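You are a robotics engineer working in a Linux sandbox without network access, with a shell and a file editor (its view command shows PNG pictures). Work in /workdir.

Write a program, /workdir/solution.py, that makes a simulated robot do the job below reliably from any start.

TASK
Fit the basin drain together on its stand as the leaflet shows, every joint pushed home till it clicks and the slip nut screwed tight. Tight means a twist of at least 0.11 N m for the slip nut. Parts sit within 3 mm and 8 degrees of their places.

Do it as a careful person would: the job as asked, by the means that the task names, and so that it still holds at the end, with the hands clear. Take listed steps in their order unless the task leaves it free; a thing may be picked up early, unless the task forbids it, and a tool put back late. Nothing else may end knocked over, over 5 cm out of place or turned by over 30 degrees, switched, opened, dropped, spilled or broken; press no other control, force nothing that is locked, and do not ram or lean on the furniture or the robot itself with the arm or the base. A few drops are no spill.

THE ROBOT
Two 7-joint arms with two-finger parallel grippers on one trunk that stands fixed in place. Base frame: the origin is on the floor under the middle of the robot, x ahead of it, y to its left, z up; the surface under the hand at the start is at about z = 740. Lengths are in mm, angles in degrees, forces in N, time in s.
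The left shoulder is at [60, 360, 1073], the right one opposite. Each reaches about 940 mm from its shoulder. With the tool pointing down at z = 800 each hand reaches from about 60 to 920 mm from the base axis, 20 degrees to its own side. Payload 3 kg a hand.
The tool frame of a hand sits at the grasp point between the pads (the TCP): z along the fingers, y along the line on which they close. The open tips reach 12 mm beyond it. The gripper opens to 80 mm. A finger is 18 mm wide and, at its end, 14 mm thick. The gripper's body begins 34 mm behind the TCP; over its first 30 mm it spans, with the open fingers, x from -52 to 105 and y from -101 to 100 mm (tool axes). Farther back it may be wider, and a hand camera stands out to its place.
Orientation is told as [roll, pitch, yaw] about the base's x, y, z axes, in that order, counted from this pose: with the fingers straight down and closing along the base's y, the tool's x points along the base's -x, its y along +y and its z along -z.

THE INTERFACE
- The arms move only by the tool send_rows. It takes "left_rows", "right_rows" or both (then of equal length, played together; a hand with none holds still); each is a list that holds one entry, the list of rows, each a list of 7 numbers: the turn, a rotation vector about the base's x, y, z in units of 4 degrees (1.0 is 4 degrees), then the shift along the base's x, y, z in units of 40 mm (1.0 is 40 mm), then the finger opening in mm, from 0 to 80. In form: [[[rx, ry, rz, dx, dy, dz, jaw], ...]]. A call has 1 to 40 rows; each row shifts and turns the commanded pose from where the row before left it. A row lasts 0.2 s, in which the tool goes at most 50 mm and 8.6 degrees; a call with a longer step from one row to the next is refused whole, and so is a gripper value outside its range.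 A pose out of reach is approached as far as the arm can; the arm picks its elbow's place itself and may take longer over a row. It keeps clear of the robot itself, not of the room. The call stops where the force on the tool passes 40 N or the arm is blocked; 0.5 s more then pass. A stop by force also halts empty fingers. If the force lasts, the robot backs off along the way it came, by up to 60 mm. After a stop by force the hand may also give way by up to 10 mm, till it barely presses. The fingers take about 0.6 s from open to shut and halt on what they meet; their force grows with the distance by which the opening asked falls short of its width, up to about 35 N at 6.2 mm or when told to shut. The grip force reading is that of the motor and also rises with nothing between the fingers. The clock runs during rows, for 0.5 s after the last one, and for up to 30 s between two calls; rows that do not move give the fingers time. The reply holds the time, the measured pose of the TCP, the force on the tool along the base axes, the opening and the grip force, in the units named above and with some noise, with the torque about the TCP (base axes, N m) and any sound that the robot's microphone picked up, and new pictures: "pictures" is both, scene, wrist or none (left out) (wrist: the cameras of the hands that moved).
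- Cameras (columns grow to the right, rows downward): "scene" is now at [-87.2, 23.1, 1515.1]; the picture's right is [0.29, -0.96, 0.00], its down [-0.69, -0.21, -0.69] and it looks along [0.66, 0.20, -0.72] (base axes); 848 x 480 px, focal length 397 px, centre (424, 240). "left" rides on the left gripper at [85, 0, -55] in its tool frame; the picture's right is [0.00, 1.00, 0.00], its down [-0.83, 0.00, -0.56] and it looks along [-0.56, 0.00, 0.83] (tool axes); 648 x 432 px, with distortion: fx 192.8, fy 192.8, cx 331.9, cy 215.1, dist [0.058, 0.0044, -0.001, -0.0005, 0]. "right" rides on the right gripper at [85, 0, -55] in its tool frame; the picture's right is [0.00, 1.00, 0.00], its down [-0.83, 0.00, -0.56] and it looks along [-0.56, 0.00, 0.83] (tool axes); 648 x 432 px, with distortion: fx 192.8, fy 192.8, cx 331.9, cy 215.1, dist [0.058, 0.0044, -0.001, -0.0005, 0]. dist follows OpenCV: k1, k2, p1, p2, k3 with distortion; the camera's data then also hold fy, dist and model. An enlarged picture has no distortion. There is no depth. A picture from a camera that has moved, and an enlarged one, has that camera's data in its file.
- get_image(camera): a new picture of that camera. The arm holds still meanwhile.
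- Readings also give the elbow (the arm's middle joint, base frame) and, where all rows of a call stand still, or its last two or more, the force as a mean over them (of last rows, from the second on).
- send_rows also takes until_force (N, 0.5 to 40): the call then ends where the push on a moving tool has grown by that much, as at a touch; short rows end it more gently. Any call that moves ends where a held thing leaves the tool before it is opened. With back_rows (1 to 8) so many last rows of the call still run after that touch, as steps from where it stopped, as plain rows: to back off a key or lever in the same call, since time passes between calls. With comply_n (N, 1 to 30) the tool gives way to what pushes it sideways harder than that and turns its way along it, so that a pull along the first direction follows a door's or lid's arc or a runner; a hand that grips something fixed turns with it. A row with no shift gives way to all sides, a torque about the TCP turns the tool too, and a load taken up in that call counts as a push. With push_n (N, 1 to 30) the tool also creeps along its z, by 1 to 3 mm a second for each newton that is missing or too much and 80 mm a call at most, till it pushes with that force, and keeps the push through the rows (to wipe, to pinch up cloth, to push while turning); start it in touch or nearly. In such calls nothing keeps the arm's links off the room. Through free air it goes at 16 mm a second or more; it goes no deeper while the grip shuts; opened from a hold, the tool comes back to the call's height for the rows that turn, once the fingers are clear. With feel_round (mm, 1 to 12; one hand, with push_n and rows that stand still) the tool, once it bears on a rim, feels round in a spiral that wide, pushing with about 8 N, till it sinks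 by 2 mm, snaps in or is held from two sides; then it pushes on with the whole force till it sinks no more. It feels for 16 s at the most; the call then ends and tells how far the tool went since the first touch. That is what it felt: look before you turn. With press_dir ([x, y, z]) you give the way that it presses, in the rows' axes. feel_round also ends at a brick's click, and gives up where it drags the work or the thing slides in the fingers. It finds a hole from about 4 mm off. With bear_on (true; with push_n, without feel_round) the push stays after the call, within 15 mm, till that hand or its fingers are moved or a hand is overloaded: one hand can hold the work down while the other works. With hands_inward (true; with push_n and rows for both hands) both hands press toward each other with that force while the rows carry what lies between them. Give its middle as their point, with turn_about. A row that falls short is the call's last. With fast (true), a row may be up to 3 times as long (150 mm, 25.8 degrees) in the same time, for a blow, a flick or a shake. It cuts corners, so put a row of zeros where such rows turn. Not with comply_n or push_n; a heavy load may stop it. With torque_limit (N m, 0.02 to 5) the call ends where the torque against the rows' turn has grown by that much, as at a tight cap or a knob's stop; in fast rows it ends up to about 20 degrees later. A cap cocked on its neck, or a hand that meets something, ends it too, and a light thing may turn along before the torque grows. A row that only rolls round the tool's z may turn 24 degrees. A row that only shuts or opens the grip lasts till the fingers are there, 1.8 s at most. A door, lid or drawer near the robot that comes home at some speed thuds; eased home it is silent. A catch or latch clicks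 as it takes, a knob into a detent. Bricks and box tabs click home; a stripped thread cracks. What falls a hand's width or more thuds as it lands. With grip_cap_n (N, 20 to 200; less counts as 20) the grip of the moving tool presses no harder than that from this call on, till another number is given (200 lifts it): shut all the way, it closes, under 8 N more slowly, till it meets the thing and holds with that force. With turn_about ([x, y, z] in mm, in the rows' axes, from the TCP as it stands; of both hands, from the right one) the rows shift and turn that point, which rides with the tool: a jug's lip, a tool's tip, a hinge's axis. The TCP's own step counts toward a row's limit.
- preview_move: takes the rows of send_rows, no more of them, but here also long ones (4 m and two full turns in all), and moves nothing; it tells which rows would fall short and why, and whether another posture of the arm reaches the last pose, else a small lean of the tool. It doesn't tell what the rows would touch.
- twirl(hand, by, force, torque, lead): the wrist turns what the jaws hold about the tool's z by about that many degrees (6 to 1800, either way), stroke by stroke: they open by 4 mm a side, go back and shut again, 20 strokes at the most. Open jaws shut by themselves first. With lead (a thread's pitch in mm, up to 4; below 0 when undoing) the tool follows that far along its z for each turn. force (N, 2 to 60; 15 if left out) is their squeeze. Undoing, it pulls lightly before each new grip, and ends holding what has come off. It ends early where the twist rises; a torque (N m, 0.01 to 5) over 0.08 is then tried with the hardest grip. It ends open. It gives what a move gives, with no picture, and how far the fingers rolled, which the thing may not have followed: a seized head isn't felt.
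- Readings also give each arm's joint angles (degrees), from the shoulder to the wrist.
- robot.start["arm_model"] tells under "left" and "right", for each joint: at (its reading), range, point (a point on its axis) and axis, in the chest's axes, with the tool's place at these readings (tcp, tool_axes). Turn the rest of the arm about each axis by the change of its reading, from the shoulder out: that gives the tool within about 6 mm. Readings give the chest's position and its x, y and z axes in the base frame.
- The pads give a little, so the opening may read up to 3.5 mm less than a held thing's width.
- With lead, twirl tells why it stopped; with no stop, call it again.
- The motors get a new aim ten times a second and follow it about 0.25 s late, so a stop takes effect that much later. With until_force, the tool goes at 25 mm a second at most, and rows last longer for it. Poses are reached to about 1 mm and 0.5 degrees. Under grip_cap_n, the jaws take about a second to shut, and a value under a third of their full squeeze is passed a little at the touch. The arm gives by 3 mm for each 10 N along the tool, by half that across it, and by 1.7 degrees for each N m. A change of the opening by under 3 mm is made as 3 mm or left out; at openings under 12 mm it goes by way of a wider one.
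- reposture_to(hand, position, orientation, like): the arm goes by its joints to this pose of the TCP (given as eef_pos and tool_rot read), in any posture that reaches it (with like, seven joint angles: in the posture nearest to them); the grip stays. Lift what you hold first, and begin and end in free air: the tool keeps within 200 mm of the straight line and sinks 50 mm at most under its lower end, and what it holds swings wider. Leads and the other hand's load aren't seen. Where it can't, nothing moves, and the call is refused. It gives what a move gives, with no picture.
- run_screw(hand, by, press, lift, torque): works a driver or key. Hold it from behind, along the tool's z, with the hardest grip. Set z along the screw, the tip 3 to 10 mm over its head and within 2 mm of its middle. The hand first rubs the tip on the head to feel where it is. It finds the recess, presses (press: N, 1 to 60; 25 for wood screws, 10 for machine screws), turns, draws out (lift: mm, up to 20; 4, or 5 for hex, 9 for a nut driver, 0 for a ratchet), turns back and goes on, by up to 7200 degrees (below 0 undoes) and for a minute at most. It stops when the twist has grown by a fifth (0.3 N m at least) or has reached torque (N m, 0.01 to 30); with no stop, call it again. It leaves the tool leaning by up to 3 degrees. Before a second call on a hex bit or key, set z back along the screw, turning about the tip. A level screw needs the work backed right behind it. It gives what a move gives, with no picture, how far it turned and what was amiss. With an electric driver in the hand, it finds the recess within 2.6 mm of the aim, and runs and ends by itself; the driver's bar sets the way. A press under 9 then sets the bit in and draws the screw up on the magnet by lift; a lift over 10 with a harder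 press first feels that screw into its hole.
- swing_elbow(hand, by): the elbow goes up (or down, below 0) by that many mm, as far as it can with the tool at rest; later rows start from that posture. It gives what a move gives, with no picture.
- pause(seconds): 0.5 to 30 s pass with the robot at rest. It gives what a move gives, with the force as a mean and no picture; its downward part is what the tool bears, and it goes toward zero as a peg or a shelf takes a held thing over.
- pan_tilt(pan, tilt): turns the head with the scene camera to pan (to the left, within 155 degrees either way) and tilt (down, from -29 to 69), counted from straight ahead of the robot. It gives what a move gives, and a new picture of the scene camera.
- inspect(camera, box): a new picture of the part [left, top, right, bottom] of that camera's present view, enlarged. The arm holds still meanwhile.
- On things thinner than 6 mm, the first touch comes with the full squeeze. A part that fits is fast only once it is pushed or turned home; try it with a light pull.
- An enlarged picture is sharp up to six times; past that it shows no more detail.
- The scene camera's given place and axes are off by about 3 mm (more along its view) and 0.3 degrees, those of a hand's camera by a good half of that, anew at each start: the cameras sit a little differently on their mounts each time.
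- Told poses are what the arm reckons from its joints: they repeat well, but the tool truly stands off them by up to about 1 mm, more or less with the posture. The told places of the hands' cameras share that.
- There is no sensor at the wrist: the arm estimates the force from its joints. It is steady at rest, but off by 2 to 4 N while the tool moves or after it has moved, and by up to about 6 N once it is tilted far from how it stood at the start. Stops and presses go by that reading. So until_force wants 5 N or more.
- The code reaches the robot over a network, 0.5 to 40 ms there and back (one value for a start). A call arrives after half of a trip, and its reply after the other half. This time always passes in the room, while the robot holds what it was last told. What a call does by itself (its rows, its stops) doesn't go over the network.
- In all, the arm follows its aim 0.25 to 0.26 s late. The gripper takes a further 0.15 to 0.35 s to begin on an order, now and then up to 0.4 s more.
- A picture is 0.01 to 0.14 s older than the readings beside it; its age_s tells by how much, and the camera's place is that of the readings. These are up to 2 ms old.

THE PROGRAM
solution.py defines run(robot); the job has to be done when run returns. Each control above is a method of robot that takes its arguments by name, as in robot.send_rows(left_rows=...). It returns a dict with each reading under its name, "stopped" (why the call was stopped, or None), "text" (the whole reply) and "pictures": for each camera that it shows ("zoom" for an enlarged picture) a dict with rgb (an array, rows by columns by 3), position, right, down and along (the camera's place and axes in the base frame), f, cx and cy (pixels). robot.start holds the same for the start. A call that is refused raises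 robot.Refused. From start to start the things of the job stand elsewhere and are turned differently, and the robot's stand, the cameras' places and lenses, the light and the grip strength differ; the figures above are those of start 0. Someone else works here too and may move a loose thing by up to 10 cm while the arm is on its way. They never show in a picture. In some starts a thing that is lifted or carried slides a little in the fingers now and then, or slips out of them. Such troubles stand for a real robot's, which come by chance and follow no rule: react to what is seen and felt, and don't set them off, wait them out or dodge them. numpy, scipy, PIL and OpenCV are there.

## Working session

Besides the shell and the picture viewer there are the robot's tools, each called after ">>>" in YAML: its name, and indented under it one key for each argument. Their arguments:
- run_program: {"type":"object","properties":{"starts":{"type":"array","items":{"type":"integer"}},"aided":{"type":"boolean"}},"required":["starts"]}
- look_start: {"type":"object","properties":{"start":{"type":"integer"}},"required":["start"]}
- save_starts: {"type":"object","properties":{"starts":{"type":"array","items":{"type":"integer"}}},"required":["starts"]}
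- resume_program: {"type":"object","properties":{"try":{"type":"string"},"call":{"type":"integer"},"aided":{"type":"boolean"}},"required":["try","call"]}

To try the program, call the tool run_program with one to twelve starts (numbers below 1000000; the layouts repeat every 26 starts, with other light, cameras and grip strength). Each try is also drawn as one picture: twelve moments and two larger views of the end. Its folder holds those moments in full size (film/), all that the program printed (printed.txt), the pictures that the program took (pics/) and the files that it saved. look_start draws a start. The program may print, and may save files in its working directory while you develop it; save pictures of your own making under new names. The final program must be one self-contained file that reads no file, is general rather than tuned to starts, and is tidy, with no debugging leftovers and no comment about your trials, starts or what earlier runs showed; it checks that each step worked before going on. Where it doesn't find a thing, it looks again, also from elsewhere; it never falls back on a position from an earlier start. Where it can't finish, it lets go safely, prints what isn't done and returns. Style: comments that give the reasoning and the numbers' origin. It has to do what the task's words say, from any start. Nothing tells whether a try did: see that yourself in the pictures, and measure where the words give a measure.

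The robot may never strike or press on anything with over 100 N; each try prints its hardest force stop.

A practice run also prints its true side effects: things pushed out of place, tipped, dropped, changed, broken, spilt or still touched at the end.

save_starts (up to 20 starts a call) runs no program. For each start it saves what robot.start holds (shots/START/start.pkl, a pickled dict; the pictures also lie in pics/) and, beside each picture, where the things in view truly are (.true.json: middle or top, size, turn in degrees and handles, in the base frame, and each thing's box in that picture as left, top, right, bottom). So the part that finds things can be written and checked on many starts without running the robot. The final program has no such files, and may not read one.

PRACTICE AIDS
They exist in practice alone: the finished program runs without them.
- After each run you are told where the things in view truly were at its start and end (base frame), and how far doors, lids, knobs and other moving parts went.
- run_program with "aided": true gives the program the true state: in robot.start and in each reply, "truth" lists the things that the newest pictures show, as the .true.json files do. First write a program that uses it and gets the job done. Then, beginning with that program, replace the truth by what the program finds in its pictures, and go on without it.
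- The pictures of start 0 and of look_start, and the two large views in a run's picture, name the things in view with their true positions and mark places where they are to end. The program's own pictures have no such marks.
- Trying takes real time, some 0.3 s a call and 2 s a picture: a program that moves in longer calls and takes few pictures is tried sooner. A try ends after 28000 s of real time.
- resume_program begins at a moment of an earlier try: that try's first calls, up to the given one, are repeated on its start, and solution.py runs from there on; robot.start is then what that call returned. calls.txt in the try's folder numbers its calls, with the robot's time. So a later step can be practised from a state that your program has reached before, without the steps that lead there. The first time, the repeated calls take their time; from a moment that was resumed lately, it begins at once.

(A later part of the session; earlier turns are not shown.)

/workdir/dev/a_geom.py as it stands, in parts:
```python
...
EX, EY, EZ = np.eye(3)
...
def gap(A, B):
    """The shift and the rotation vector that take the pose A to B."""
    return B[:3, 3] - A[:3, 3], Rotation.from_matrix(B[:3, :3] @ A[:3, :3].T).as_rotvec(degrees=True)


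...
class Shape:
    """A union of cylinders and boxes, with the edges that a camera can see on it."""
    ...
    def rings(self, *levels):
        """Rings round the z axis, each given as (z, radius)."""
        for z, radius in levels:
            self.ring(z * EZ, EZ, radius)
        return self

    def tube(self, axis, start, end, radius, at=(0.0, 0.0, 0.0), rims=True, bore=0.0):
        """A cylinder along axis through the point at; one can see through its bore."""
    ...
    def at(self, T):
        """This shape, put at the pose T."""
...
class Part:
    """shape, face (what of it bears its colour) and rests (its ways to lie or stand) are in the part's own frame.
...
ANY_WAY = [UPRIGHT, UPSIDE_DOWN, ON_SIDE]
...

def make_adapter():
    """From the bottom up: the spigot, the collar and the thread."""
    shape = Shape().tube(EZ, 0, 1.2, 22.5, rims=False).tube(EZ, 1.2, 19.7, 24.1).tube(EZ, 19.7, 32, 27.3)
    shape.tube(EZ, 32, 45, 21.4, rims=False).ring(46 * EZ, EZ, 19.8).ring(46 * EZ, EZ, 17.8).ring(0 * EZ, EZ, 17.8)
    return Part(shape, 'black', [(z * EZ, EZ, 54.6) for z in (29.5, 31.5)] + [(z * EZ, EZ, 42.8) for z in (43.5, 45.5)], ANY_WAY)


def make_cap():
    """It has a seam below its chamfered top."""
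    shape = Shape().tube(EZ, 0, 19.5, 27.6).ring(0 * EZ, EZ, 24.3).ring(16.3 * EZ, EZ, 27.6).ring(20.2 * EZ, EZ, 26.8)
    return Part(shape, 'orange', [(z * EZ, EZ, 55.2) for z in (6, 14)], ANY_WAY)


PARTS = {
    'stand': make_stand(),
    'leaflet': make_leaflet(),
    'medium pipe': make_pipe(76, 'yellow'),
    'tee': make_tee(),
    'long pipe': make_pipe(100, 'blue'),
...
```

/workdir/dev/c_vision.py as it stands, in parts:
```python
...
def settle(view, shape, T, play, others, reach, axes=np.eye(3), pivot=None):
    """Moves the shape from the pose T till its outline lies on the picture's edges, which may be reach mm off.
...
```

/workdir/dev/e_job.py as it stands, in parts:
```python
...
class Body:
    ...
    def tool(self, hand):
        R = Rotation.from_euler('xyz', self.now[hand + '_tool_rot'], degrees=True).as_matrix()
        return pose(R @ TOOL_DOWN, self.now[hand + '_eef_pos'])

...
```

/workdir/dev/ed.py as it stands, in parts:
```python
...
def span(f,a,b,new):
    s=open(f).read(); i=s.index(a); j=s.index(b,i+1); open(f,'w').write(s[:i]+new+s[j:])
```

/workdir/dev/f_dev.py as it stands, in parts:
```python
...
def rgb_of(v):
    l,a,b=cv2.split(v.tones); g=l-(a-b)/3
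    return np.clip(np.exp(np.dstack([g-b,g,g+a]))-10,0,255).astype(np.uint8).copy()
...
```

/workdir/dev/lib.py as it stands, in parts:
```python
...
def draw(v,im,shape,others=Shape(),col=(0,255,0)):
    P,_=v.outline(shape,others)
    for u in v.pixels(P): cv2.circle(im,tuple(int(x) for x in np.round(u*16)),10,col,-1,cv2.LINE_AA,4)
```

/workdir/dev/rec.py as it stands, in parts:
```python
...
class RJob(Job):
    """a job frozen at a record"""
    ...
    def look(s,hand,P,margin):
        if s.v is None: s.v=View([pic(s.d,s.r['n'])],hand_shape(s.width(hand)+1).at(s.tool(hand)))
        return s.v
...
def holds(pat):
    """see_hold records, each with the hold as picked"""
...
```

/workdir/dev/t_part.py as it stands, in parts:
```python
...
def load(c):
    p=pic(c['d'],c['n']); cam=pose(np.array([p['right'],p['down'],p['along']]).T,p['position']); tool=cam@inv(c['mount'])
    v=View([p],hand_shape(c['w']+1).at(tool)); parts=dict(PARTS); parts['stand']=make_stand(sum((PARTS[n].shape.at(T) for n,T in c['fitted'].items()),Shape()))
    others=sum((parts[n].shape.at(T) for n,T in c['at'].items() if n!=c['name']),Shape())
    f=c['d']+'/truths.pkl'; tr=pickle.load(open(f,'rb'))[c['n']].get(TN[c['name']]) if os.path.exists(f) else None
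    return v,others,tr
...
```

```bash
cd /workdir/dev; cat f_dev.py rec.py t_hold.py both.sh l.sh mkd.sh mk.sh ed.py lib.py
```

```text
# ============ development wrapper
import pickle, time, traceback, base64
np.set_printoptions(precision=1,suppress=True,linewidth=250)
TN={'stand':'drain stand','medium pipe':'medium drain pipe','tee':'sanitary tee','long pipe':'long drain pipe','trap':'drain trap','adapter':'trap adapter','tailpiece':'chrome tailpiece','slip nut':'slip nut','short pipe':'short drain pipe','cap':'test cap'}
class D: truths={}; f=None; n=0; truth={}; name=''; job=None; k=0; view=None; im=None
def log(*a): print(*a,file=D.f,flush=True)
def tr(*names): return ' | '.join('%s %s y%s t%s'%(n[:4],[int(c) for c in D.truth[TN[n]]['centre']],D.truth[TN[n]]['yaw'],D.truth[TN[n]]['tilt']) for n in names if TN.get(n) in D.truth)
class Spy:
    def __init__(s,r): s.r=r; s.start=r.start; s.Refused=r.Refused
    def __getattr__(s,c):
        def f(**k):
            D.n+=1
            try: r=getattr(s.r,c)(**k)
            except s.r.Refused as e: D.n-=1; log('REFUSED',c,k,e); raise
            for t in r.get('truth') or []: D.truth[t['name']]=t
            if c=='inspect': D.truths[D.n]=dict(D.truth)
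            if c in('send_rows','reposture_to','twirl'):
                h=k.get('hand') or ('left' if 'left_rows' in k else 'right')
                o={a:np.round(b,2).tolist() for a,b in k.items() if a not in('hand','left_rows','right_rows','pictures','position','orientation','like','press_dir','turn_about')}
                known=('t:','left_','right_','chest','head','left joints','right joints','stops so far','truth')
                extra=[l.replace('the force on the tool changed by as much as was asked','FORCE').split('; the commanded')[0] for l in r['text'].split('\n') if l and not l.startswith(known)]
                dq=' dq%.0f'%np.abs(np.array(k['like'])-r[h+'_joint angles']).max() if 'like' in k else ''
                log('  %d %s %s t%.0f'%(D.n,c[:4],h[0],r['t']),o or '',np.array(r[h+'_eef_pos']),np.array(r[h+'_tool_rot']),'F',np.array(r[h+'_ft_force']),'w%.1f'%r[h+'_grip_width']+dq,extra or '',tr(D.name,'stand') if o or extra else '')
            return r
        return f
def rgb_of(v):
    l,a,b=cv2.split(v.tones); g=l-(a-b)/3
    return np.clip(np.exp(np.dstack([g-b,g,g+a]))-10,0,255).astype(np.uint8).copy()
def flush():
    if D.view is not None: cv2.imwrite('v%03d.jpg'%D.k,D.im)
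    D.view=None
def mark(v,shape,others=Shape(),col=(0,255,0)):
    if v is not D.view:
        flush(); D.view=v; D.im=rgb_of(v); D.k=D.n
    for u in v.pixels(v.outline(shape,others)[0]): cv2.circle(D.im,tuple(int(x) for x in np.round(u*16)),10,col,-1,cv2.LINE_AA,4)
def wrap(cls,name,after):
    old=getattr(cls,name) if isinstance(cls,type) else cls[name]
    def new(*a,**k):
        t=time.process_time(); r=old(*a,**k); after(r,time.process_time()-t,*a,**k); return r
    if isinstance(cls,type): setattr(cls,name,new)
    else: cls[name]=new
def pname(part): return next((n for n,p in PARTS.items() if p is part),'stand')
def err(n,T):
    c=place(T,(np.array([102.5,0,23.5]) if n=='stand' else PARTS[n].middle)[None])[0]
    return '%s err%s'%(c,c-D.truth[TN[n]]['centre'] if TN.get(n) in D.truth else '')
def a_search(r,t,view,part,others,area,expected=None):
    log('search',pname(part),'v%03d m%.2f'%(D.n,r[1]),'' if r[0] is None else err(pname(part),r[0]),'%.1fs'%t)
    mark(view,part.shape.at(r[0] if r[0] is not None else np.eye(4)),others)
D.fits=[]
def a_settle(r,t,view,shape,T,play,others,*a,**k):
    if play is not ON_BENCH:
        n=next((n for n,p in PARTS.items() if p.shape is shape),'stand'); d,w=gap(T,r[0])
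        if play[1]==2: D.fits.append((view,r)); return
        log('settle',n,'v%03d e%.2f'%(D.n,r[1]),'moved',d,w,err(n,r[0]),'yaw%.1f'%heading(r[0][:3,0])); mark(view,shape.at(r[0]),others,(0,255,0) if n=='stand' else (0,255,255))
_hold=Workplace.see_hold
def see_hold(self):
    was=self.load.hold; D.fits=[]
    try: return _hold(self)
    finally:
        if self.load and D.fits:
            log('hold',self.load.name,'v%03d'%D.n,' '.join('%.2f'%r[1] for v,r in D.fits),'moved',*gap(was,self.load.hold),err(self.load.name,self.carried())); mark(D.fits[0][0],self.load.part.shape.at(self.carried()),Shape(),(255,0,255))
Workplace.see_hold=see_hold
def snapshot(self):
    l=self.load
    return dict(n=D.n,at=dict(self.at),fitted=dict(self.fitted),rough=set(self.rough),mounts=self.mounts,load=l and (l.hand,l.name,l.hold,l.width),now={k:v for k,v in self.now.items() if k.startswith(('left','right'))},truth=dict(D.truth))
D.records=[]
def a_look(r,t,self,hand,P,margin):
    import sys; D.records.append({**snapshot(self),'kind':sys._getframe(2).f_code.co_name,'hand':hand})
wrap(Body,'look',a_look)
def a_dip(r,t,self,hand,home,way,depth):
    D.records.append({**snapshot(self),'kind':'dip','hand':hand,'home':home,'ok':r}); d=gap(home,self.tool(hand))[0]; log('dip',self.load.name,r,'off',d-way*(d@way),'short %.1f'%(-d@way))
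wrap(Job,'dip',a_dip)
wrap(Job,'attach',lambda r,t,self,name,seat: self.load and D.records.append({**snapshot(self),'kind':'seated','hand':self.load.hand}))
def a_plan(r,t,arms,rooms,name,T,*a):
    log('plan',name,None if r is None else (r[0],'hold',grasps_of(name).poses[r[1]][:3,3],'z',(T@grasps_of(name).poses[r[1]])[:3,2],'q',r[2].round(),None if r[3] is None else r[3][0][:3,3]),'%.1fs'%t)
G=globals(); wrap(G,'search',a_search); wrap(G,'settle',a_settle); wrap(G,'plan_pick',a_plan)
_persist=Job.persist
def persist(self,step,tries=8):
    name=getattr(step,'args',['tighten' if getattr(step,'__name__','')=='tighten' else 'end'])[0]
    if D.skip and name!=D.skip: return None
    D.skip=None
    D.name={'tighten':'slip nut'}.get(name,name); D.job=self; log('=====',name,'call',D.n,'cpu %.0f'%time.process_time())
    st={k:v for k,v in self.__dict__.items() if k not in('robot','now','parts','arms')}
    st['lenses']={k:{**v,'rgb':v['rgb'].shape} for k,v in st['lenses'].items()}
    if self.load is None: pickle.dump((st,D.model,name),open('state_%d.pkl'%D.n,'wb'))
    return _persist(self,step,min(tries,G.get('TRIES',8)))
Job.persist=persist; D.skip=None; D.troubles=[]
def t_init(self,*a):
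    Exception.__init__(self,*a); log('TROUBLE',D.n,*a); D.troubles.append('%d %s'%(D.n,a[0]))
Trouble.__init__=t_init
def a_strokes(r,t,*a): log('strokes',None if r is None else (r[0],r[2],r[1][:3,2],r[3].round()),'%.1fs'%t)
wrap(G,'plan_strokes',a_strokes)
wrap(Job,'see_nut',lambda r,t,*a: log('nut down %.1f'%r))
def a_confirm(r,t,view,part,T,others,reach=6.0):
    if reach==9.0: D.conf.append('%s %.2f'%(pname(part)[:3],r[1]))
D.conf=[]; wrap(G,'confirm',a_confirm)
def a_survey(r,t,self): log('survey',' '.join(D.conf),'bias',self.bias,'wall %.0f'%self.wall); D.conf=[]
wrap(Workplace,'survey',a_survey)
_run=run; _init=Job.__init__
def run(robot):
    D.f=open('log.txt','w'); spy=Spy(robot)
    for t in robot.start.get('truth') or []: D.truth[t['name']]=t
    if 'STATE' in G:
        st,D.model,D.skip=pickle.loads(base64.b64decode(STATE)); D.n=CALL
        st['lenses']={k:{**v,'rgb':np.zeros(v['rgb'],np.uint8)} for k,v in st['lenses'].items()}
        spy.start={**robot.start,'arm_model':D.model,'pictures':st['lenses']}
        def init(self,r):
            _init(self,r); self.__dict__.update(st)
            self.parts['stand']=make_stand(sum((PARTS[n].shape.at(T) for n,T in self.fitted.items()), Shape()))
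        Job.__init__=init
    else: D.model=robot.start['arm_model']
    try: _run(spy)
    except Exception: log(traceback.format_exc()); print(traceback.format_exc()[-400:])
    pickle.dump(D.records,open('records.pkl','wb')); pickle.dump(D.truths,open('truths.pkl','wb')); flush(); log('cpu %.0f'%time.process_time()); print('; '.join(D.troubles)[:200])
from lib import *
import json
from PIL import Image
exec(open('/workdir/dev/e_job.py').read())
_idx={}
def pic(d,n):
    if d not in _idx:
        _idx[d]=dict(zip([int(l.split()[0]) for l in open(d+'/calls.txt') if 'inspect' in l],sorted(glob.glob(d+'/pics/*_zoom.json'),key=lambda f:int(f.split('/')[-1].split('_')[0]))))
    f=_idx[d][n]; p=json.load(open(f)); p['rgb']=np.array(Image.open(f[:-4]+'png').convert('RGB')); return p
class RJob(Job):
    """a job frozen at a record"""
    def __init__(s,d,r):
        s.d,s.r=d,r; s.now=r['now']; s.at=dict(r['at']); s.rough=set(r['rough']); s.mounts=r['mounts']; s.parts=dict(PARTS); s.fitted=dict(r['fitted']); s.bias=np.zeros(3); s.wall=730
        s.parts['stand']=make_stand(s.assembly()); s.load=r['load'] and Load(*r['load']); s.v=None
    def look(s,hand,P,margin):
        if s.v is None: s.v=View([pic(s.d,s.r['n'])],hand_shape(s.width(hand)+1).at(s.tool(hand)))
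        return s.v
def records(pat):
    for d in sorted(glob.glob('/workdir/runs/'+pat)):
        if os.path.exists(d+'/records.pkl'):
            for r in pickle.load(open(d+'/records.pkl','rb')): yield d,r
def holds(pat):
    """see_hold records, each with the hold as picked"""
    first=None
    for d,r in records(pat):
        if r['load'] is None: first=None
        elif r['kind']=='see_hold':
            if first is None or first[0]!=(d,r['load'][1]): first=((d,r['load'][1]),r['load'][2],r['n'])
            yield d,r,first[1],first[2]==r['n']
from rec import *
part=int(sys.argv[1]); pat=os.environ.get('PAT','029*'); rng=np.random.default_rng(part); out=[]
for i,(d,r,h,f) in enumerate(holds(pat)):
    if i%2!=part or (d[-2:]=='68' and r['n']>100): continue
    j=RJob(d,r); j.load.hold=h; L=j.load
    try: j.see_hold()
    except Trouble as e: print(d[-11:],r['n'],L.name,'TROUBLE'); continue
    s,w=gap(h,L.hold); ref=L.hold; res=[]
    for ang,sh in((3,2),(8,5),(20,8)):
        L.hold=moved(turn(EY,ang*rng.choice([-1,1]))@ref,unit(rng.normal(size=3)*[1,0,1])*sh)
        try: j.see_hold()
        except Trouble: res.append((99,99)); continue
        a,b=gap(ref,L.part.nearest(L.hold,ref)); res.append((norm(a),norm(b)))
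    res=np.array(res); out.append([norm(w),*res[:,1]])
    if norm(w)>1.5 or norm(s)>3.5 or (res>[2,1.5]).any(): print(d[-11:],r['n'],L.name,'F' if f else '',s.round(1),w.round(1),'|',res.round(1).tolist())
print('pct',np.percentile(out,[50,90],axis=0).round(2).tolist())
#!/bin/bash
export OMP_NUM_THREADS=1; f=$1; shift; l=${@:-$(seq 0 25)}; echo $l | tr ' ' '\n' | xargs -P2 -n1 python3 $f 2>&1 | grep -v "^ \|^Traceback" | sort -n | cut -c1-260
#!/bin/bash
# l.sh RUN FROMCALL TOCALL [nofilter]
awk -v a=$2 -v b=$3 '/^  [0-9]+ /{n=$1} /^=====/{n=$(NF-2)} n>=a&&n<=b' /workdir/runs/$1/log.txt | sed 's/ | stan.*//; s/stopped in row/row/; s/ (left hand)//; s/ (right hand)//; s/until_force/uf/' | grep -v "${4:-^survey\|repo}" | tr -s ' ' | cut -c1-${W:-210}
#!/bin/bash
# mkd.sh [state.pkl] [extra.py] : dev build
cd /workdir/dev; cat a_geom.py b_arm.py c_vision.py d_plan.py e_job.py f_dev.py > ../solution.py
for a in "$@"; do case $a in *.pkl) n=${a##*_}; echo "STATE='$(base64 -w0 $a)'; CALL=${n%.pkl}" >> ../solution.py;; *) cat $a >> ../solution.py;; esac; done
python3 -m py_compile ../solution.py
#!/bin/bash
# usage: mk.sh files... -> solution.py
cd /workdir/dev; cat "$@" > ../solution.py
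def sub(f,a,b,n=1):
    s=open(f).read(); assert s.count(a)>=1,(f,a); open(f,'w').write(s.replace(a,b,n))
def span(f,a,b,new):
    s=open(f).read(); i=s.index(a); j=s.index(b,i+1); open(f,'w').write(s[:i]+new+s[j:])
import pickle,time,glob,sys,os
exec(''.join(open('/workdir/dev/'+f).read() for f in ['a_geom.py','b_arm.py','c_vision.py','d_plan.py'] if os.path.exists('/workdir/dev/'+f)))
np.set_printoptions(precision=2,suppress=True,linewidth=200)
TN={'stand':'drain stand','medium pipe':'medium drain pipe','tee':'sanitary tee','long pipe':'long drain pipe','trap':'drain trap','adapter':'trap adapter','tailpiece':'chrome tailpiece','slip nut':'slip nut','short pipe':'short drain pipe','cap':'test cap','leaflet':'leaflet'}
def centre(n,T): return place(T,(np.array([102.5,0,23.5]) if n=='stand' else PARTS[n].middle)[None])[0]
def rgb_of(v):
    l,a,b=cv2.split(v.tones); g=l-(a-b)/3
    return np.clip(np.exp(np.dstack([g-b,g,g+a]))-10,0,255).astype(np.uint8).copy()
def draw(v,im,shape,others=Shape(),col=(0,255,0)):
    P,_=v.outline(shape,others)
    for u in v.pixels(P): cv2.circle(im,tuple(int(x) for x in np.round(u*16)),10,col,-1,cv2.LINE_AA,4)
```

```bash
cd /workdir/dev; cat d5.py; cat t_part.py t_survey.py; cat t_kin.py
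```

```text
from rec import *
cases=[(RJob(d,r),h) for d,r,h,f in holds('029*') if r['load'][1]=='adapter']
cases+=[(RJob(d,r),h) for d,r,h,f in holds('02[67]*') if r['load'][1]=='adapter' and f] if 0 else []
for j,h in cases: j.look(j.load.hand,0,0)
print(len(cases))
def shape(zs=6,rs=13.8,rb=16.4,top=46,r1=19.8,r2=17.8,rt=21.4,zc=32,zt=45,ch=1.4):
    s=Shape().tube(EZ,0,zs,22.5,rims=False,bore=rs); s.limbs=s.limbs[:0]
    s.tube(EZ,1.2,19.7,24.1,bore=rb).tube(EZ,19.7,zc,27.3,bore=rb).tube(EZ,zc,zt,rt,rims=False,bore=rb)
    return s.rings((top,r1),(top,r2),(top-ch,rb),(zs,rb-.05),(zs,rs),(0,rs))
def ev(**k):
    es=[];an=[];sh=shape(**k);dz=[]
    for j,h in cases:
        tool=j.tool(j.load.hand)
        T,e=settle(j.v,sh,tool@h,(5,2,5,1.5,6,3),Shape(),5,tool[:3,:3],tool[:3,3]); es.append(e); an.append(between(T[:3,2],(tool@h)[:3,2])); dz.append((inv(tool@h)@T)[2,3])
    return np.mean(es),np.percentile(an,[50,80,100]),np.mean(dz)
b=dict(zs=6,rs=13.8,rb=16.4,top=46,r1=19.8,r2=17.8,rt=21.4,zc=32,zt=45,ch=1.4); best=ev(**b); print(best)
for step in(.8,.4,.2):
  for key in b:
    if key=='top': continue
    for sg in(1,-1):
        while True:
            c={**b,key:round(b[key]+sg*step,2)}; r=ev(**c)
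            if r[0]>best[0]+.001: b,best=c,r
            else: break
  print(b,best,flush=True)
ims=[]
for j,h in cases[::3][:6]:
    tool=j.tool(j.load.hand); sh=shape(**b); T,e=settle(j.v,sh,tool@h,(5,2,5,1.5,6,3),Shape(),5,tool[:3,:3],tool[:3,3])
    im=rgb_of(j.v); im=(255*(im/255.)**0.6).astype(np.uint8); draw(j.v,im,sh.at(T)); H,W=im.shape[:2]; ims.append(cv2.resize(im[H//10:-H//10,W//4:-W//4],(500,520),interpolation=cv2.INTER_AREA))
cv2.imwrite('m.png',np.vstack([np.hstack(ims[i:i+3]) for i in(0,3)]))
from cases import *
cases=pickle.load(open('cases.pkl','rb'))
def load(c):
    p=pic(c['d'],c['n']); cam=pose(np.array([p['right'],p['down'],p['along']]).T,p['position']); tool=cam@inv(c['mount'])
    v=View([p],hand_shape(c['w']+1).at(tool)); parts=dict(PARTS); parts['stand']=make_stand(sum((PARTS[n].shape.at(T) for n,T in c['fitted'].items()),Shape()))
    others=sum((parts[n].shape.at(T) for n,T in c['at'].items() if n!=c['name']),Shape())
    f=c['d']+'/truths.pkl'; tr=pickle.load(open(f,'rb'))[c['n']].get(TN[c['name']]) if os.path.exists(f) else None
    return v,others,tr
if __name__=='__main__':
  ims=[]
  for i,c in enumerate(cases):
    if sys.argv[1:] and str(i) not in sys.argv[1:]: continue
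    v,others,tr=load(c); part=PARTS[c['name']]; was=c['at'][c['name']]
    if tr is None or norm(centre(c['name'],was)-tr['centre'])>20: continue
    x,y,_=centre(c['name'],was); t0=time.time()
    T,m=search(v,part,others,(x-25,y-25,x+26,y+26)); t1=time.time()
    T2,m2=confirm(v,part,was,others,10.0)
    e=lambda T: 99 if T is None else norm(centre(c['name'],T)-tr['centre'])
    if sys.argv[1:] or m<0.55 or e(T)>3 or e(T2)>3: print(i,c['d'][-7:],c['n'],c['name'],'prior %.0f search m%.2f e%.1f %.1fs | confirm m%.2f e%.1f'%(e(was),m,e(T),t1-t0,m2,e(T2)))
    if sys.argv[1:]:
        im=rgb_of(v); draw(v,im,part.shape.at(T2),others)
        if T is not None: draw(v,im,part.shape.at(T),others,(255,0,255))
        ti=cv2.cvtColor(((v.blank(tint(v,part),others)+1)*127).astype(np.uint8),cv2.COLOR_GRAY2BGR)
        cv2.imwrite('/tmp/c%d.png'%i,im); cv2.imwrite('/tmp/c%dt.png'%i,ti)
from lib import *
ims=[]
for s in map(int,sys.argv[1:]):
    d=pickle.load(open(f'../runs/010_start{s}/survey.pkl','rb')); th={t['name']:t for t in d['start']['truth']}
    t0=time.time(); v=View(d['zooms']); known={}; out=[]; im=rgb_of(v)
    for n in ['medium pipe','long pipe','short pipe','cap','trap','stand','tee','adapter','leaflet','slip nut','tailpiece']:
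        t1=time.time(); others=sum((PARTS[k].shape.at(T) for k,T in known.items()),Shape())
        T,m=search(v,PARTS[n],others,(500,-260,1120 if n=='leaflet' else 980,780))
        if T is None: out.append(n+' NONE'); continue
        known[n]=T; e=centre(n,T)-th[TN[n]]['centre'] if TN[n] in th else T[:3,3]
        out.append('%s %.2f(%d,%d,%d)%.0fs'%(n[:4],m,*np.round(e),time.time()-t1)+('y%.1f'%(heading(T[:3,0])-th[TN[n]]['yaw']) if n=='stand' else ''))
        draw(v,im,PARTS[n].shape.at(T),others)
    print(s,' '.join(out)); ims.append(im[:478,:1450])
cv2.imwrite('m.png',np.vstack(ims[:4]))
from t_plan import *
import resource,warnings; warnings.simplefilter('ignore')
exec(open('e_job.py').read())
class Fake:
    class Refused(Exception): pass
    def __init__(s,st):
        s.start=st; s.now=dict(st); chest=pose(np.array(st['chest axes']).T,st['chest position']); s.A={h:Arm(st['arm_model'][h],chest) for h in HANDS}; s.n=0; s.job=None; s.want=50; s.turned=0
    def set(s,h,q):
        T=s.A[h].chain(np.array(q)[None])[0][0]; s.now[h+'_joint angles']=list(q); s.now[h+'_eef_pos']=T[:3,3]
        s.now[h+'_tool_rot']=Rotation.from_matrix(T[:3,:3]@TOOL_DOWN).as_euler('xyz',degrees=True); s.n+=1
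        return {**s.now,'stopped':None,'text':'heard: snap'}
    def reposture_to(s,hand,position,orientation,like): return s.set(hand,like)
    def send_rows(s,turn_about=(0,0,0),torque_limit=None,**k):
        h='left' if 'left_rows' in k else 'right'; rows=np.array(k[h+'_rows'][0]); q=np.array(s.now[h+'_joint angles'],float); T=s.A[h].chain(q[None])[0][0]
        s.now[h+'_grip_width']=rows[-1,6] or s.want; ab=T[:3,:3].T@np.array(turn_about,float)
        if torque_limit:
            s.turned+=1
            if s.turned>2: return {**s.set(h,q),'stopped':'torque'}
        for r in rows:
            T=moved(turn(r[:3]*4,1,T[:3,3]+T[:3,:3]@ab)@T,r[3:6]*40); Q,ok=s.A[h].solve(T[None],q); q=Q[0]
        if not ok[0]: OUT.append('(unreached)')
        return s.set(h,q)
OUT=[]
def wrap(cls,name,after):
    old=getattr(cls,name) if isinstance(cls,type) else cls[name]
    def new(*a,**k):
        r=old(*a,**k); after(r,*a,**k); return r
    if isinstance(cls,type): setattr(cls,name,new)
    else: cls[name]=new
wrap(globals(),'plan_pick',lambda p,arms,rooms,n,T,*a: OUT.append('%s:%s'%(n[:3],'%s%s'%(p[0][0],'' if p[3] is None else '>') if p else 'NONE')))
wrap(Job,'draw_stand',lambda r,j,by: norm(by)>20 and OUT.append('d%.0f'%norm(by)))
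wrap(globals(),'plan_drag',lambda p,*a: OUT.append('drag:%s'%((p[0],p[2].round().tolist()) if p else 'NONE',)))
wrap(globals(),'plan_strokes',lambda p,*a: OUT.append('str:%s'%('%s%d'%(p[0][0],p[2]) if p else 'NONE')))
class KJob(Job):
    def survey(s):
        for h in HANDS: s.park(h)
    def see_part(s,*a): pass
    def see_stand(s,*a,**k): pass
    def see_hold(s): return False
    def see_joint(s,h,n): return s.at['stand']@JOINTS[n].seat
    def see_nut(s,h): return 6.5*(s.robot.turned>0)
    def grip(s,h,w): s.robot.want=w-1; Job.grip(s,h,w)
def trial(s,change=None):
    st,at=layout(s); r=Fake(st); j=KJob(r); OUT.clear(); t0=time.time()
    if change: change(at)
    for h in HANDS: j.park(h)
    j.at=at; j.wall={1:830,21:778}.get(s,731); j.front=min(place(T,PARTS[n].skin)[:,0].min() for n,T in at.items()); j.stand_home=at['stand']
    for n in [*list(JOINTS)[:7],'tighten',*list(JOINTS)[7:]]:
        tr=j.persist(j.tighten if n=='tighten' else functools.partial(j.fit,n),tries=1)
        if tr:
            OUT.append('<<%s>>'%tr); j.load=None; j.at.pop(n,None); j.back_away()
            if n!='tighten': j.attach(n,NUT_LOOSE if n=='slip nut' else JOINTS[n].seat)
    print(s,' '.join(OUT),'slid%.0f'%norm(gap(j.stand_home,j.at['stand'])[0]),'%d calls %.0fs %dMB'%(r.n,time.time()-t0,resource.getrusage(0).ru_maxrss/1024),flush=True)
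if __name__=='__main__':
    for s in map(int,sys.argv[1:]): trial(s)
```

```bash
cd /workdir/dev; cat > /tmp/e1.py <<'E'
from ed import *
span('a_geom.py','def make_adapter','def make_cap','''def make_adapter():
    """From the bottom up: the ledge on which the tailpiece stops, the spigot, the collar and the thread."""
    shape = Shape().tube(EZ, 0, 6.4, 22.5, rims=False, bore=14.2).rings((0, 14.2), (6.4, 14.2), (6.4, 16.35))
    shape.limbs = shape.limbs[:0]
    shape.tube(EZ, 1.2, 19.7, 24.1, bore=16.4).tube(EZ, 19.7, 31.2, 27.3, bore=16.4)
    shape.tube(EZ, 31.2, 45.5, 21.8, rims=False, bore=16.4).rings((46, 19.8), (46, 17.8), (44.2, 16.35))
    return Part(shape, 'black', [(z * EZ, EZ, 54.6) for z in (29.5, 31.5)] + [(z * EZ, EZ, 42.8) for z in (43.5, 45.5)], ANY_WAY)


''')
E
python3 /tmp/e1.py 2>&1 || (cp /tmp/e1.py e1.py && python3 e1.py); cat > d6.py <<'E'
from rec import *
cases=[(RJob(d,r),h) for d,r,h,f in holds('029*') if r['load'][1]=='adapter']
ims=[]
for j,h in cases[::3][:6]:
    j.look(j.load.hand,0,0); tool=j.tool(j.load.hand); sh=PARTS['adapter'].shape; T,e=settle(j.v,sh,tool@h,(5,2,5,1.5,6,3),Shape(),5,tool[:3,:3],tool[:3,3])
    print(round(e,2),*gap(tool@h,T))
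    im=rgb_of(j.v); im=(255*(im/255.)**0.6).astype(np.uint8); draw(j.v,im,sh.at(T)); H,W=im.shape[:2]; ims.append(cv2.resize(im[H//10:-H//10,W//4:-W//4],(500,520),interpolation=cv2.INTER_AREA))
cv2.imwrite('m.png',np.vstack([np.hstack(ims[i:i+3]) for i in(0,3)]))
E
python3 d6.py
```

```text
Traceback (most recent call last):
  File "/tmp/e1.py", line 1, in <module>
    from ed import *
ModuleNotFoundError: No module named 'ed'
0.86 [1.42 0.04 0.35] [ 0.06 -0.44 -0.22]
0.8 [-0.77  0.74  1.61] [ 0.61 -0.26 -0.2 ]
0.79 [-0.49  0.64  0.86] [0.55 0.07 0.01]
0.76 [-0.89  1.85  0.22] [ 0.43 -0.3  -0.11]
0.83 [0.29 2.78 1.34] [-0.1  -0.47  0.14]Traceback (most recent call last):
  File "/workdir/dev/d6.py", line 8, in <module>
    cv2.imwrite('m.png',np.vstack([np.hstack(ims[i:i+3]) for i in(0,3)]))
                        ~~~~~~~~~^^^^^^^^^^^^^^^^^^^^^^^^^^^^^^^^^^^^^^^
    return _nx.concatenate(arrs, 0, dtype=dtype, casting=casting)
           ~~~~~~~~~~~~~~~^^^^^^^^^^^^^^^^^^^^^^^^^^^^^^^^^^^^^^^
ValueError: all the input array dimensions except for the concatenation axis must match exactly, but along dimension 1, the array at index 0 has size 1500 and the array at index 1 has size 1000
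```

```bash
cd /workdir/runs; grep -h -c . /dev/null; grep "TROUBLE" 02[3-9]*/log.txt | sed 's/\/log.txt:TROUBLE//' | awk '{k=$1; $1=""; a[k]=a[k]";"$0} END{for(k in a) print k, substr(a[k],1,230)}' | sort; cd ../dev; W=200 ./l.sh 029_start10 36 80 '^survey\|^search [mlsc]'
```

```text
0
023_start30 ; 284 the slip nut is not on its thread; 291 the slip nut is not on its thread; 334 the fingers did not close on the part; 343 the stand is not where it was; 350 the stand is not where it was; 357 the stand is not where it was; 36
023_start36 ; 115 the long pipe did not go home; 144 the long pipe did not go home; 207 the trap is not where it was; 214 the trap is not where it was; 227 the trap is not where it was; 240 the trap is not where it was; 247 the trap is not wh
023_start37 ; 58 the fingers did not close on the part; 96 the long pipe is not where it was; 110 the long pipe is nowhere to be seen; 122 the long pipe is nowhere to be seen; 134 the long pipe is nowhere to be seen; 146 the long pipe is nowh
023_start40 ; 97 the long pipe is not where it was; 104 the long pipe is not where it was; 111 the long pipe is not where it was; 118 the long pipe is not where it was; 125 the long pipe is not where it was; 132 the long pipe is not where it 
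023_start49 ; 176 the adapter did not go home; 220 the tailpiece did not go home; 235 the tailpiece did not go home; 250 the tailpiece did not go home; 263 the tailpiece did not go home; 276 the tailpiece did not go home; 291 the tailpiece di
024_start49 ; 167 the part slipped out of the fingers; 180 the part slipped out of the fingers; 184 no way to take the adapter; 186 no way to take the adapter; 188 no way to take the adapter; 190 no way to take the adapter; 192 no way to take
025_start49 ; 163 the part slipped out of the fingers; 178 the part slipped out of the fingers; 187 no way to take the adapter; 189 no way to take the adapter; 191 no way to take the adapter; 193 no way to take the adapter; 195 no way to take
026_start49 ; 178 the adapter did not go home; 199 the adapter did not go home; 250 the tailpiece does not keep still in the fingers; 265 the tailpiece does not keep still in the fingers; 280 the tailpiece does not keep still in the fingers
027_start49 ; 182 the adapter did not go home; 220 the stand is not where it was; 229 the stand is not where it was; 238 the stand is not where it was
029_start10 ; 48 the part slipped out of the fingers; 77 the fingers did not close on the part; 199 the fingers did not close on the part; 208 no way to take the long pipe; 210 no way to take the long pipe; 212 no way to take the long pipe; 2
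029_start12 ; 135 reposture_to was refused: it found no way there; nothing moved
029_start14 ; 148 the long pipe does not keep still in the fingers; 250 the long pipe found no way in; 324 the fingers did not close on the part; 333 no way to take the long pipe; 335 no way to take the long pipe
029_start17 ; 165 the fingers did not close on the part; 183 the long pipe is nowhere to be seen; 194 the long pipe is nowhere to be seen; 205 the long pipe is nowhere to be seen; 216 the long pipe is nowhere to be seen
029_start19 ; 108 the fingers did not close on the part; 117 no way to take the long pipe; 119 no way to take the long pipe; 121 no way to take the long pipe; 123 no way to take the long pipe
029_start5 ; 12 the fingers did not close on the part
029_start53 ; 19 the stand is not where it was; 28 the stand is not where it was; 37 the stand is not where it was; 46 the stand is not where it was; 56 the stand is not where it was
029_start6 ; 174 the hand met something on its way
029_start68 ; 83 the medium pipe found no way in; 166 the medium pipe found no way in; 251 the medium pipe found no way in; 335 the medium pipe found no way in; 409 the medium pipe found no way in
029_start7 ; 431 the fingers did not close on the part
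 36 repo l t72 [760.9 285.4 889.3] [ 3.8 82.3 -93.3] F [1.3 1.1 1.5] w63.0 dq0 
 37 repo l t74 [ 632.3 454.9 1055. ] [ 15.4 36.3 -38.8] F [ 3.7 -2.4 2.6] w63.0 dq1 
 38 repo l t76 [ 449.9 479.9 1170.1] [-0.1 0. 0.2] F [ 1.5 -0.6 0.9] w63.0 dq1 
plan tee ('left', 'hold', array([-0.4, 1.4, 55.6]), 'z', array([ 0.1, 0.9, -0.5]), 'q', array([ 20., 40., -7., 109., -65., 66., -17.]), array([590.2, 487.5, 795. ])) 1.1s
 41 send l t79 [ 450. 479.9 1170.1] [-0.1 0.1 0.1] F [ 1.3 -0.6 0.9] w76.1 
 42 repo l t80 [ 567.8 468. 1010.5] [ 21.2 27.6 -25.4] F [0.4 1.4 2.7] w76.1 dq4 
 43 repo l t82 [644.5 374.4 810.2] [ 28.5 57.2 -63.8] F [2.4 2.3 2.8] w76.1 dq0 
search tee v044 m0.74 [666.8 502.9 769.3] err[ 1.8 -0.1 1.3] 1.0s
 45 send l t84 [642.9 385.7 804.8] [ 28.1 56.7 -64.1] F [ 3. -0.6 0.9] w76.1 
 46 send l t87 {'uf': 14} [650.4 447. 770.7] [ 28. 56.7 -64.1] F [ 2.1 -0.6 2.6] w76.1 tee [665, 503, 768] y2.0 t90
 47 send l t89 [650.4 447. 770.5] [ 28. 56.8 -64.5] F [ 1.5 -0.3 2.4] w54.7 
 48 send l t90 [650.1 446.6 809.8] [ 28. 56.7 -64.7] F [2.8 2.1 1.4] w0.0 ['row 4: the held thing left the tool'] tee [672, 502, 768] y3.0 t90
TROUBLE 48 the part slipped out of the fingers
 49 repo l t92 [ 565. 507.4 1010.8] [ 22.7 26.2 -24.1] F [3.8 0.5 0.6] w0.0 dq2 
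 50 repo l t94 [ 449.7 479.8 1170.1] [-0.1 -0.1 0.1] F [ 1.7 0.3 -0.5] w0.0 dq1 
search tee v052 m0.83 [674.3 501.9 768.2] err[ 2.3 -0.1 0.2] 4.4s
plan tee ('left', 'hold', array([-0.5, 2. , 55.1]), 'z', array([ 0.1, 0.7, -0.7]), 'q', array([ 14., 32., -7., 115., -62., 51., -23.]), array([581.5, 485.2, 795. ])) 1.0s
 53 send l t102 [ 449.8 479.9 1170. ] [-0.1 0. 0.1] F [ 1.8 0.2 -0.7] w76.1 
 54 repo l t103 [ 572.7 479.6 1025. ] [ 19.9 20.2 -27.8] F [ 0.8 -0.1 0.9] w76.1 dq4 
 55 repo l t105 [648.5 384.7 828.1] [ 20.4 43.2 -71.8] F [0. 2. 1.] w76.1 dq0 
search tee v056 m0.71 [674.8 501.9 769.7] err[ 2.8 -0.1 1.7] 1.0s
 57 send l t107 [650.4 395.3 819.7] [ 21.1 42.9 -71.8] F [-0.7 -0.3 1.1] w76.1 
 58 send l t110 {'uf': 14} [660.3 446.1 771.2] [ 20.7 43.5 -71.9] F [ 0.9 -0.6 2.6] w76.1 tee [672, 502, 768] y3.0 t90
 59 send l t112 [660.4 445.9 771.2] [ 20.7 43.6 -72. ] F [ 0.8 -1. 2.7] w54.7 
 60 send l t113 [660. 446. 811.7] [ 20.6 43.5 -72. ] F [ 1.5 -0.9 0. ] w54.7 
hold tee v061 0.80 0.80 0.80 0.80 0.80 0.80 moved [ 0.2 0.8 -0. ] [ 0.4 0.3 -0.8] [675.1 502.5 810.5] err[ 2.1 -0.5 1.5]
 62 repo l t114 [659.5 446.9 862. ] [ 20.6 43.5 -72. ] F [1.7 0.9 0.9] w54.7 dq0 
 63 repo l t117 [593.6 522.4 856. ] [ -31.8 15. -103.2] F [ 2.5 -0.7 1.4] w54.7 dq0 
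 64 repo l t119 [582. 487.8 892.1] [ 1.5 -45. -136.5] F [ 0.6 -1.2 -1.5] w54.7 dq2 
hold tee v065 0.80 0.80 0.80 0.80 0.80 0.80 moved [-1.2 -0.3 -0.1] [-0.2 -0.4 0.1] [589.8 469.8 838. ] err[ 1.8 -1.2 2. ]
 66 send l t121 [582.2 487.1 860.9] [ 1.4 -44.3 -136.4] F [ 1.3 -0.4 1.1] w54.7 
 67 send l t123 {'uf': 5} [582.4 488.5 851.6] [ 0.8 -44.7 -136.1] F [ 0.3 -1.3 1.2] w54.7 ['row 7: FORCE'] tee [589, 472, 795] y-60.0 t1
 68 send l t124 [582.4 488.4 851.6] [ 0.8 -44.7 -136.1] F [ 0.6 -1.4 1.3] w70.8 
 69 send l t125 [607. 512.8 886.8] [ 0.8 -44.7 -136. ] F [ 0.8 -0.9 -1.4] w70.8 
 70 repo l t127 [ 554.3 503.9 1063.8] [-21. -6.4 -66.7] F [ 0.1 -0.2 -1. ] w70.8 dq3 
 71 repo l t130 [ 449.6 479.9 1170.1] [ 0.1 -0.2 0. ] F [ 1.3 -0.2 -0.6] w70.8 dq1 
plan tee ('left', 'hold', array([-0., 0., 49.]), 'z', array([-0., -0., -1.]), 'q', array([ -13., 10., 0., 129., 0., 41., -133.]), None) 0.4s
 72 send l t132 [ 449.7 479.8 1170. ] [ 0.1 -0.2 -0.1] F [ 1.4 -0.4 -0.6] w76.8 
 73 repo l t135 [581.3 485.1 929.3] [ 0.2 0. -120. ] F [ 1. -0.3 1.9] w76.8 dq1 
search tee v074 m0.52 [589.4 470.5 796.2] err[ 1.4 -2.5 1.2] 1.5s
 75 send l t138 [580.5 486.3 915.1] [ -0.2 -0.2 -120.4] F [-0.8 -0.2 0.5] w76.8 
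 76 send l t141 {'uf': 14} [580.8 485.9 845.2] [ 0.2 0. -120.4] F [ 1.4 -1.1 2.5] w76.8 tee [601, 379, 795] y-61.0 t0
 77 send l t143 [580.7 485.9 845. ] [ 0.2 0. -120.4] F [ 1.4 -1.2 2.3] w0.0 
TROUBLE 77 the fingers did not close on the part
 78 send l t145 [580.6 485.5 914.4] [ -0.2 -0.2 -120.4] F [-1. -2. -1.2] w0.0 
 79 repo l t148 [ 449.6 479.5 1169.9] [ 0. 0. -0.1] F [ 1.3 -0.3 -0.5] w0.0 dq0 
search tee v081 m0.82 [601.3 376.4 794.8] err[ 0.3 -2.6 -0.2] 4.5s
plan tee ('left', 'hold', array([ 0., -0., 49.]), 'z', array([ 0., 0., -1.]), 'q', array([ -3., 9., -0., 130., -0., 41., 86.]), None) 0.5s
```

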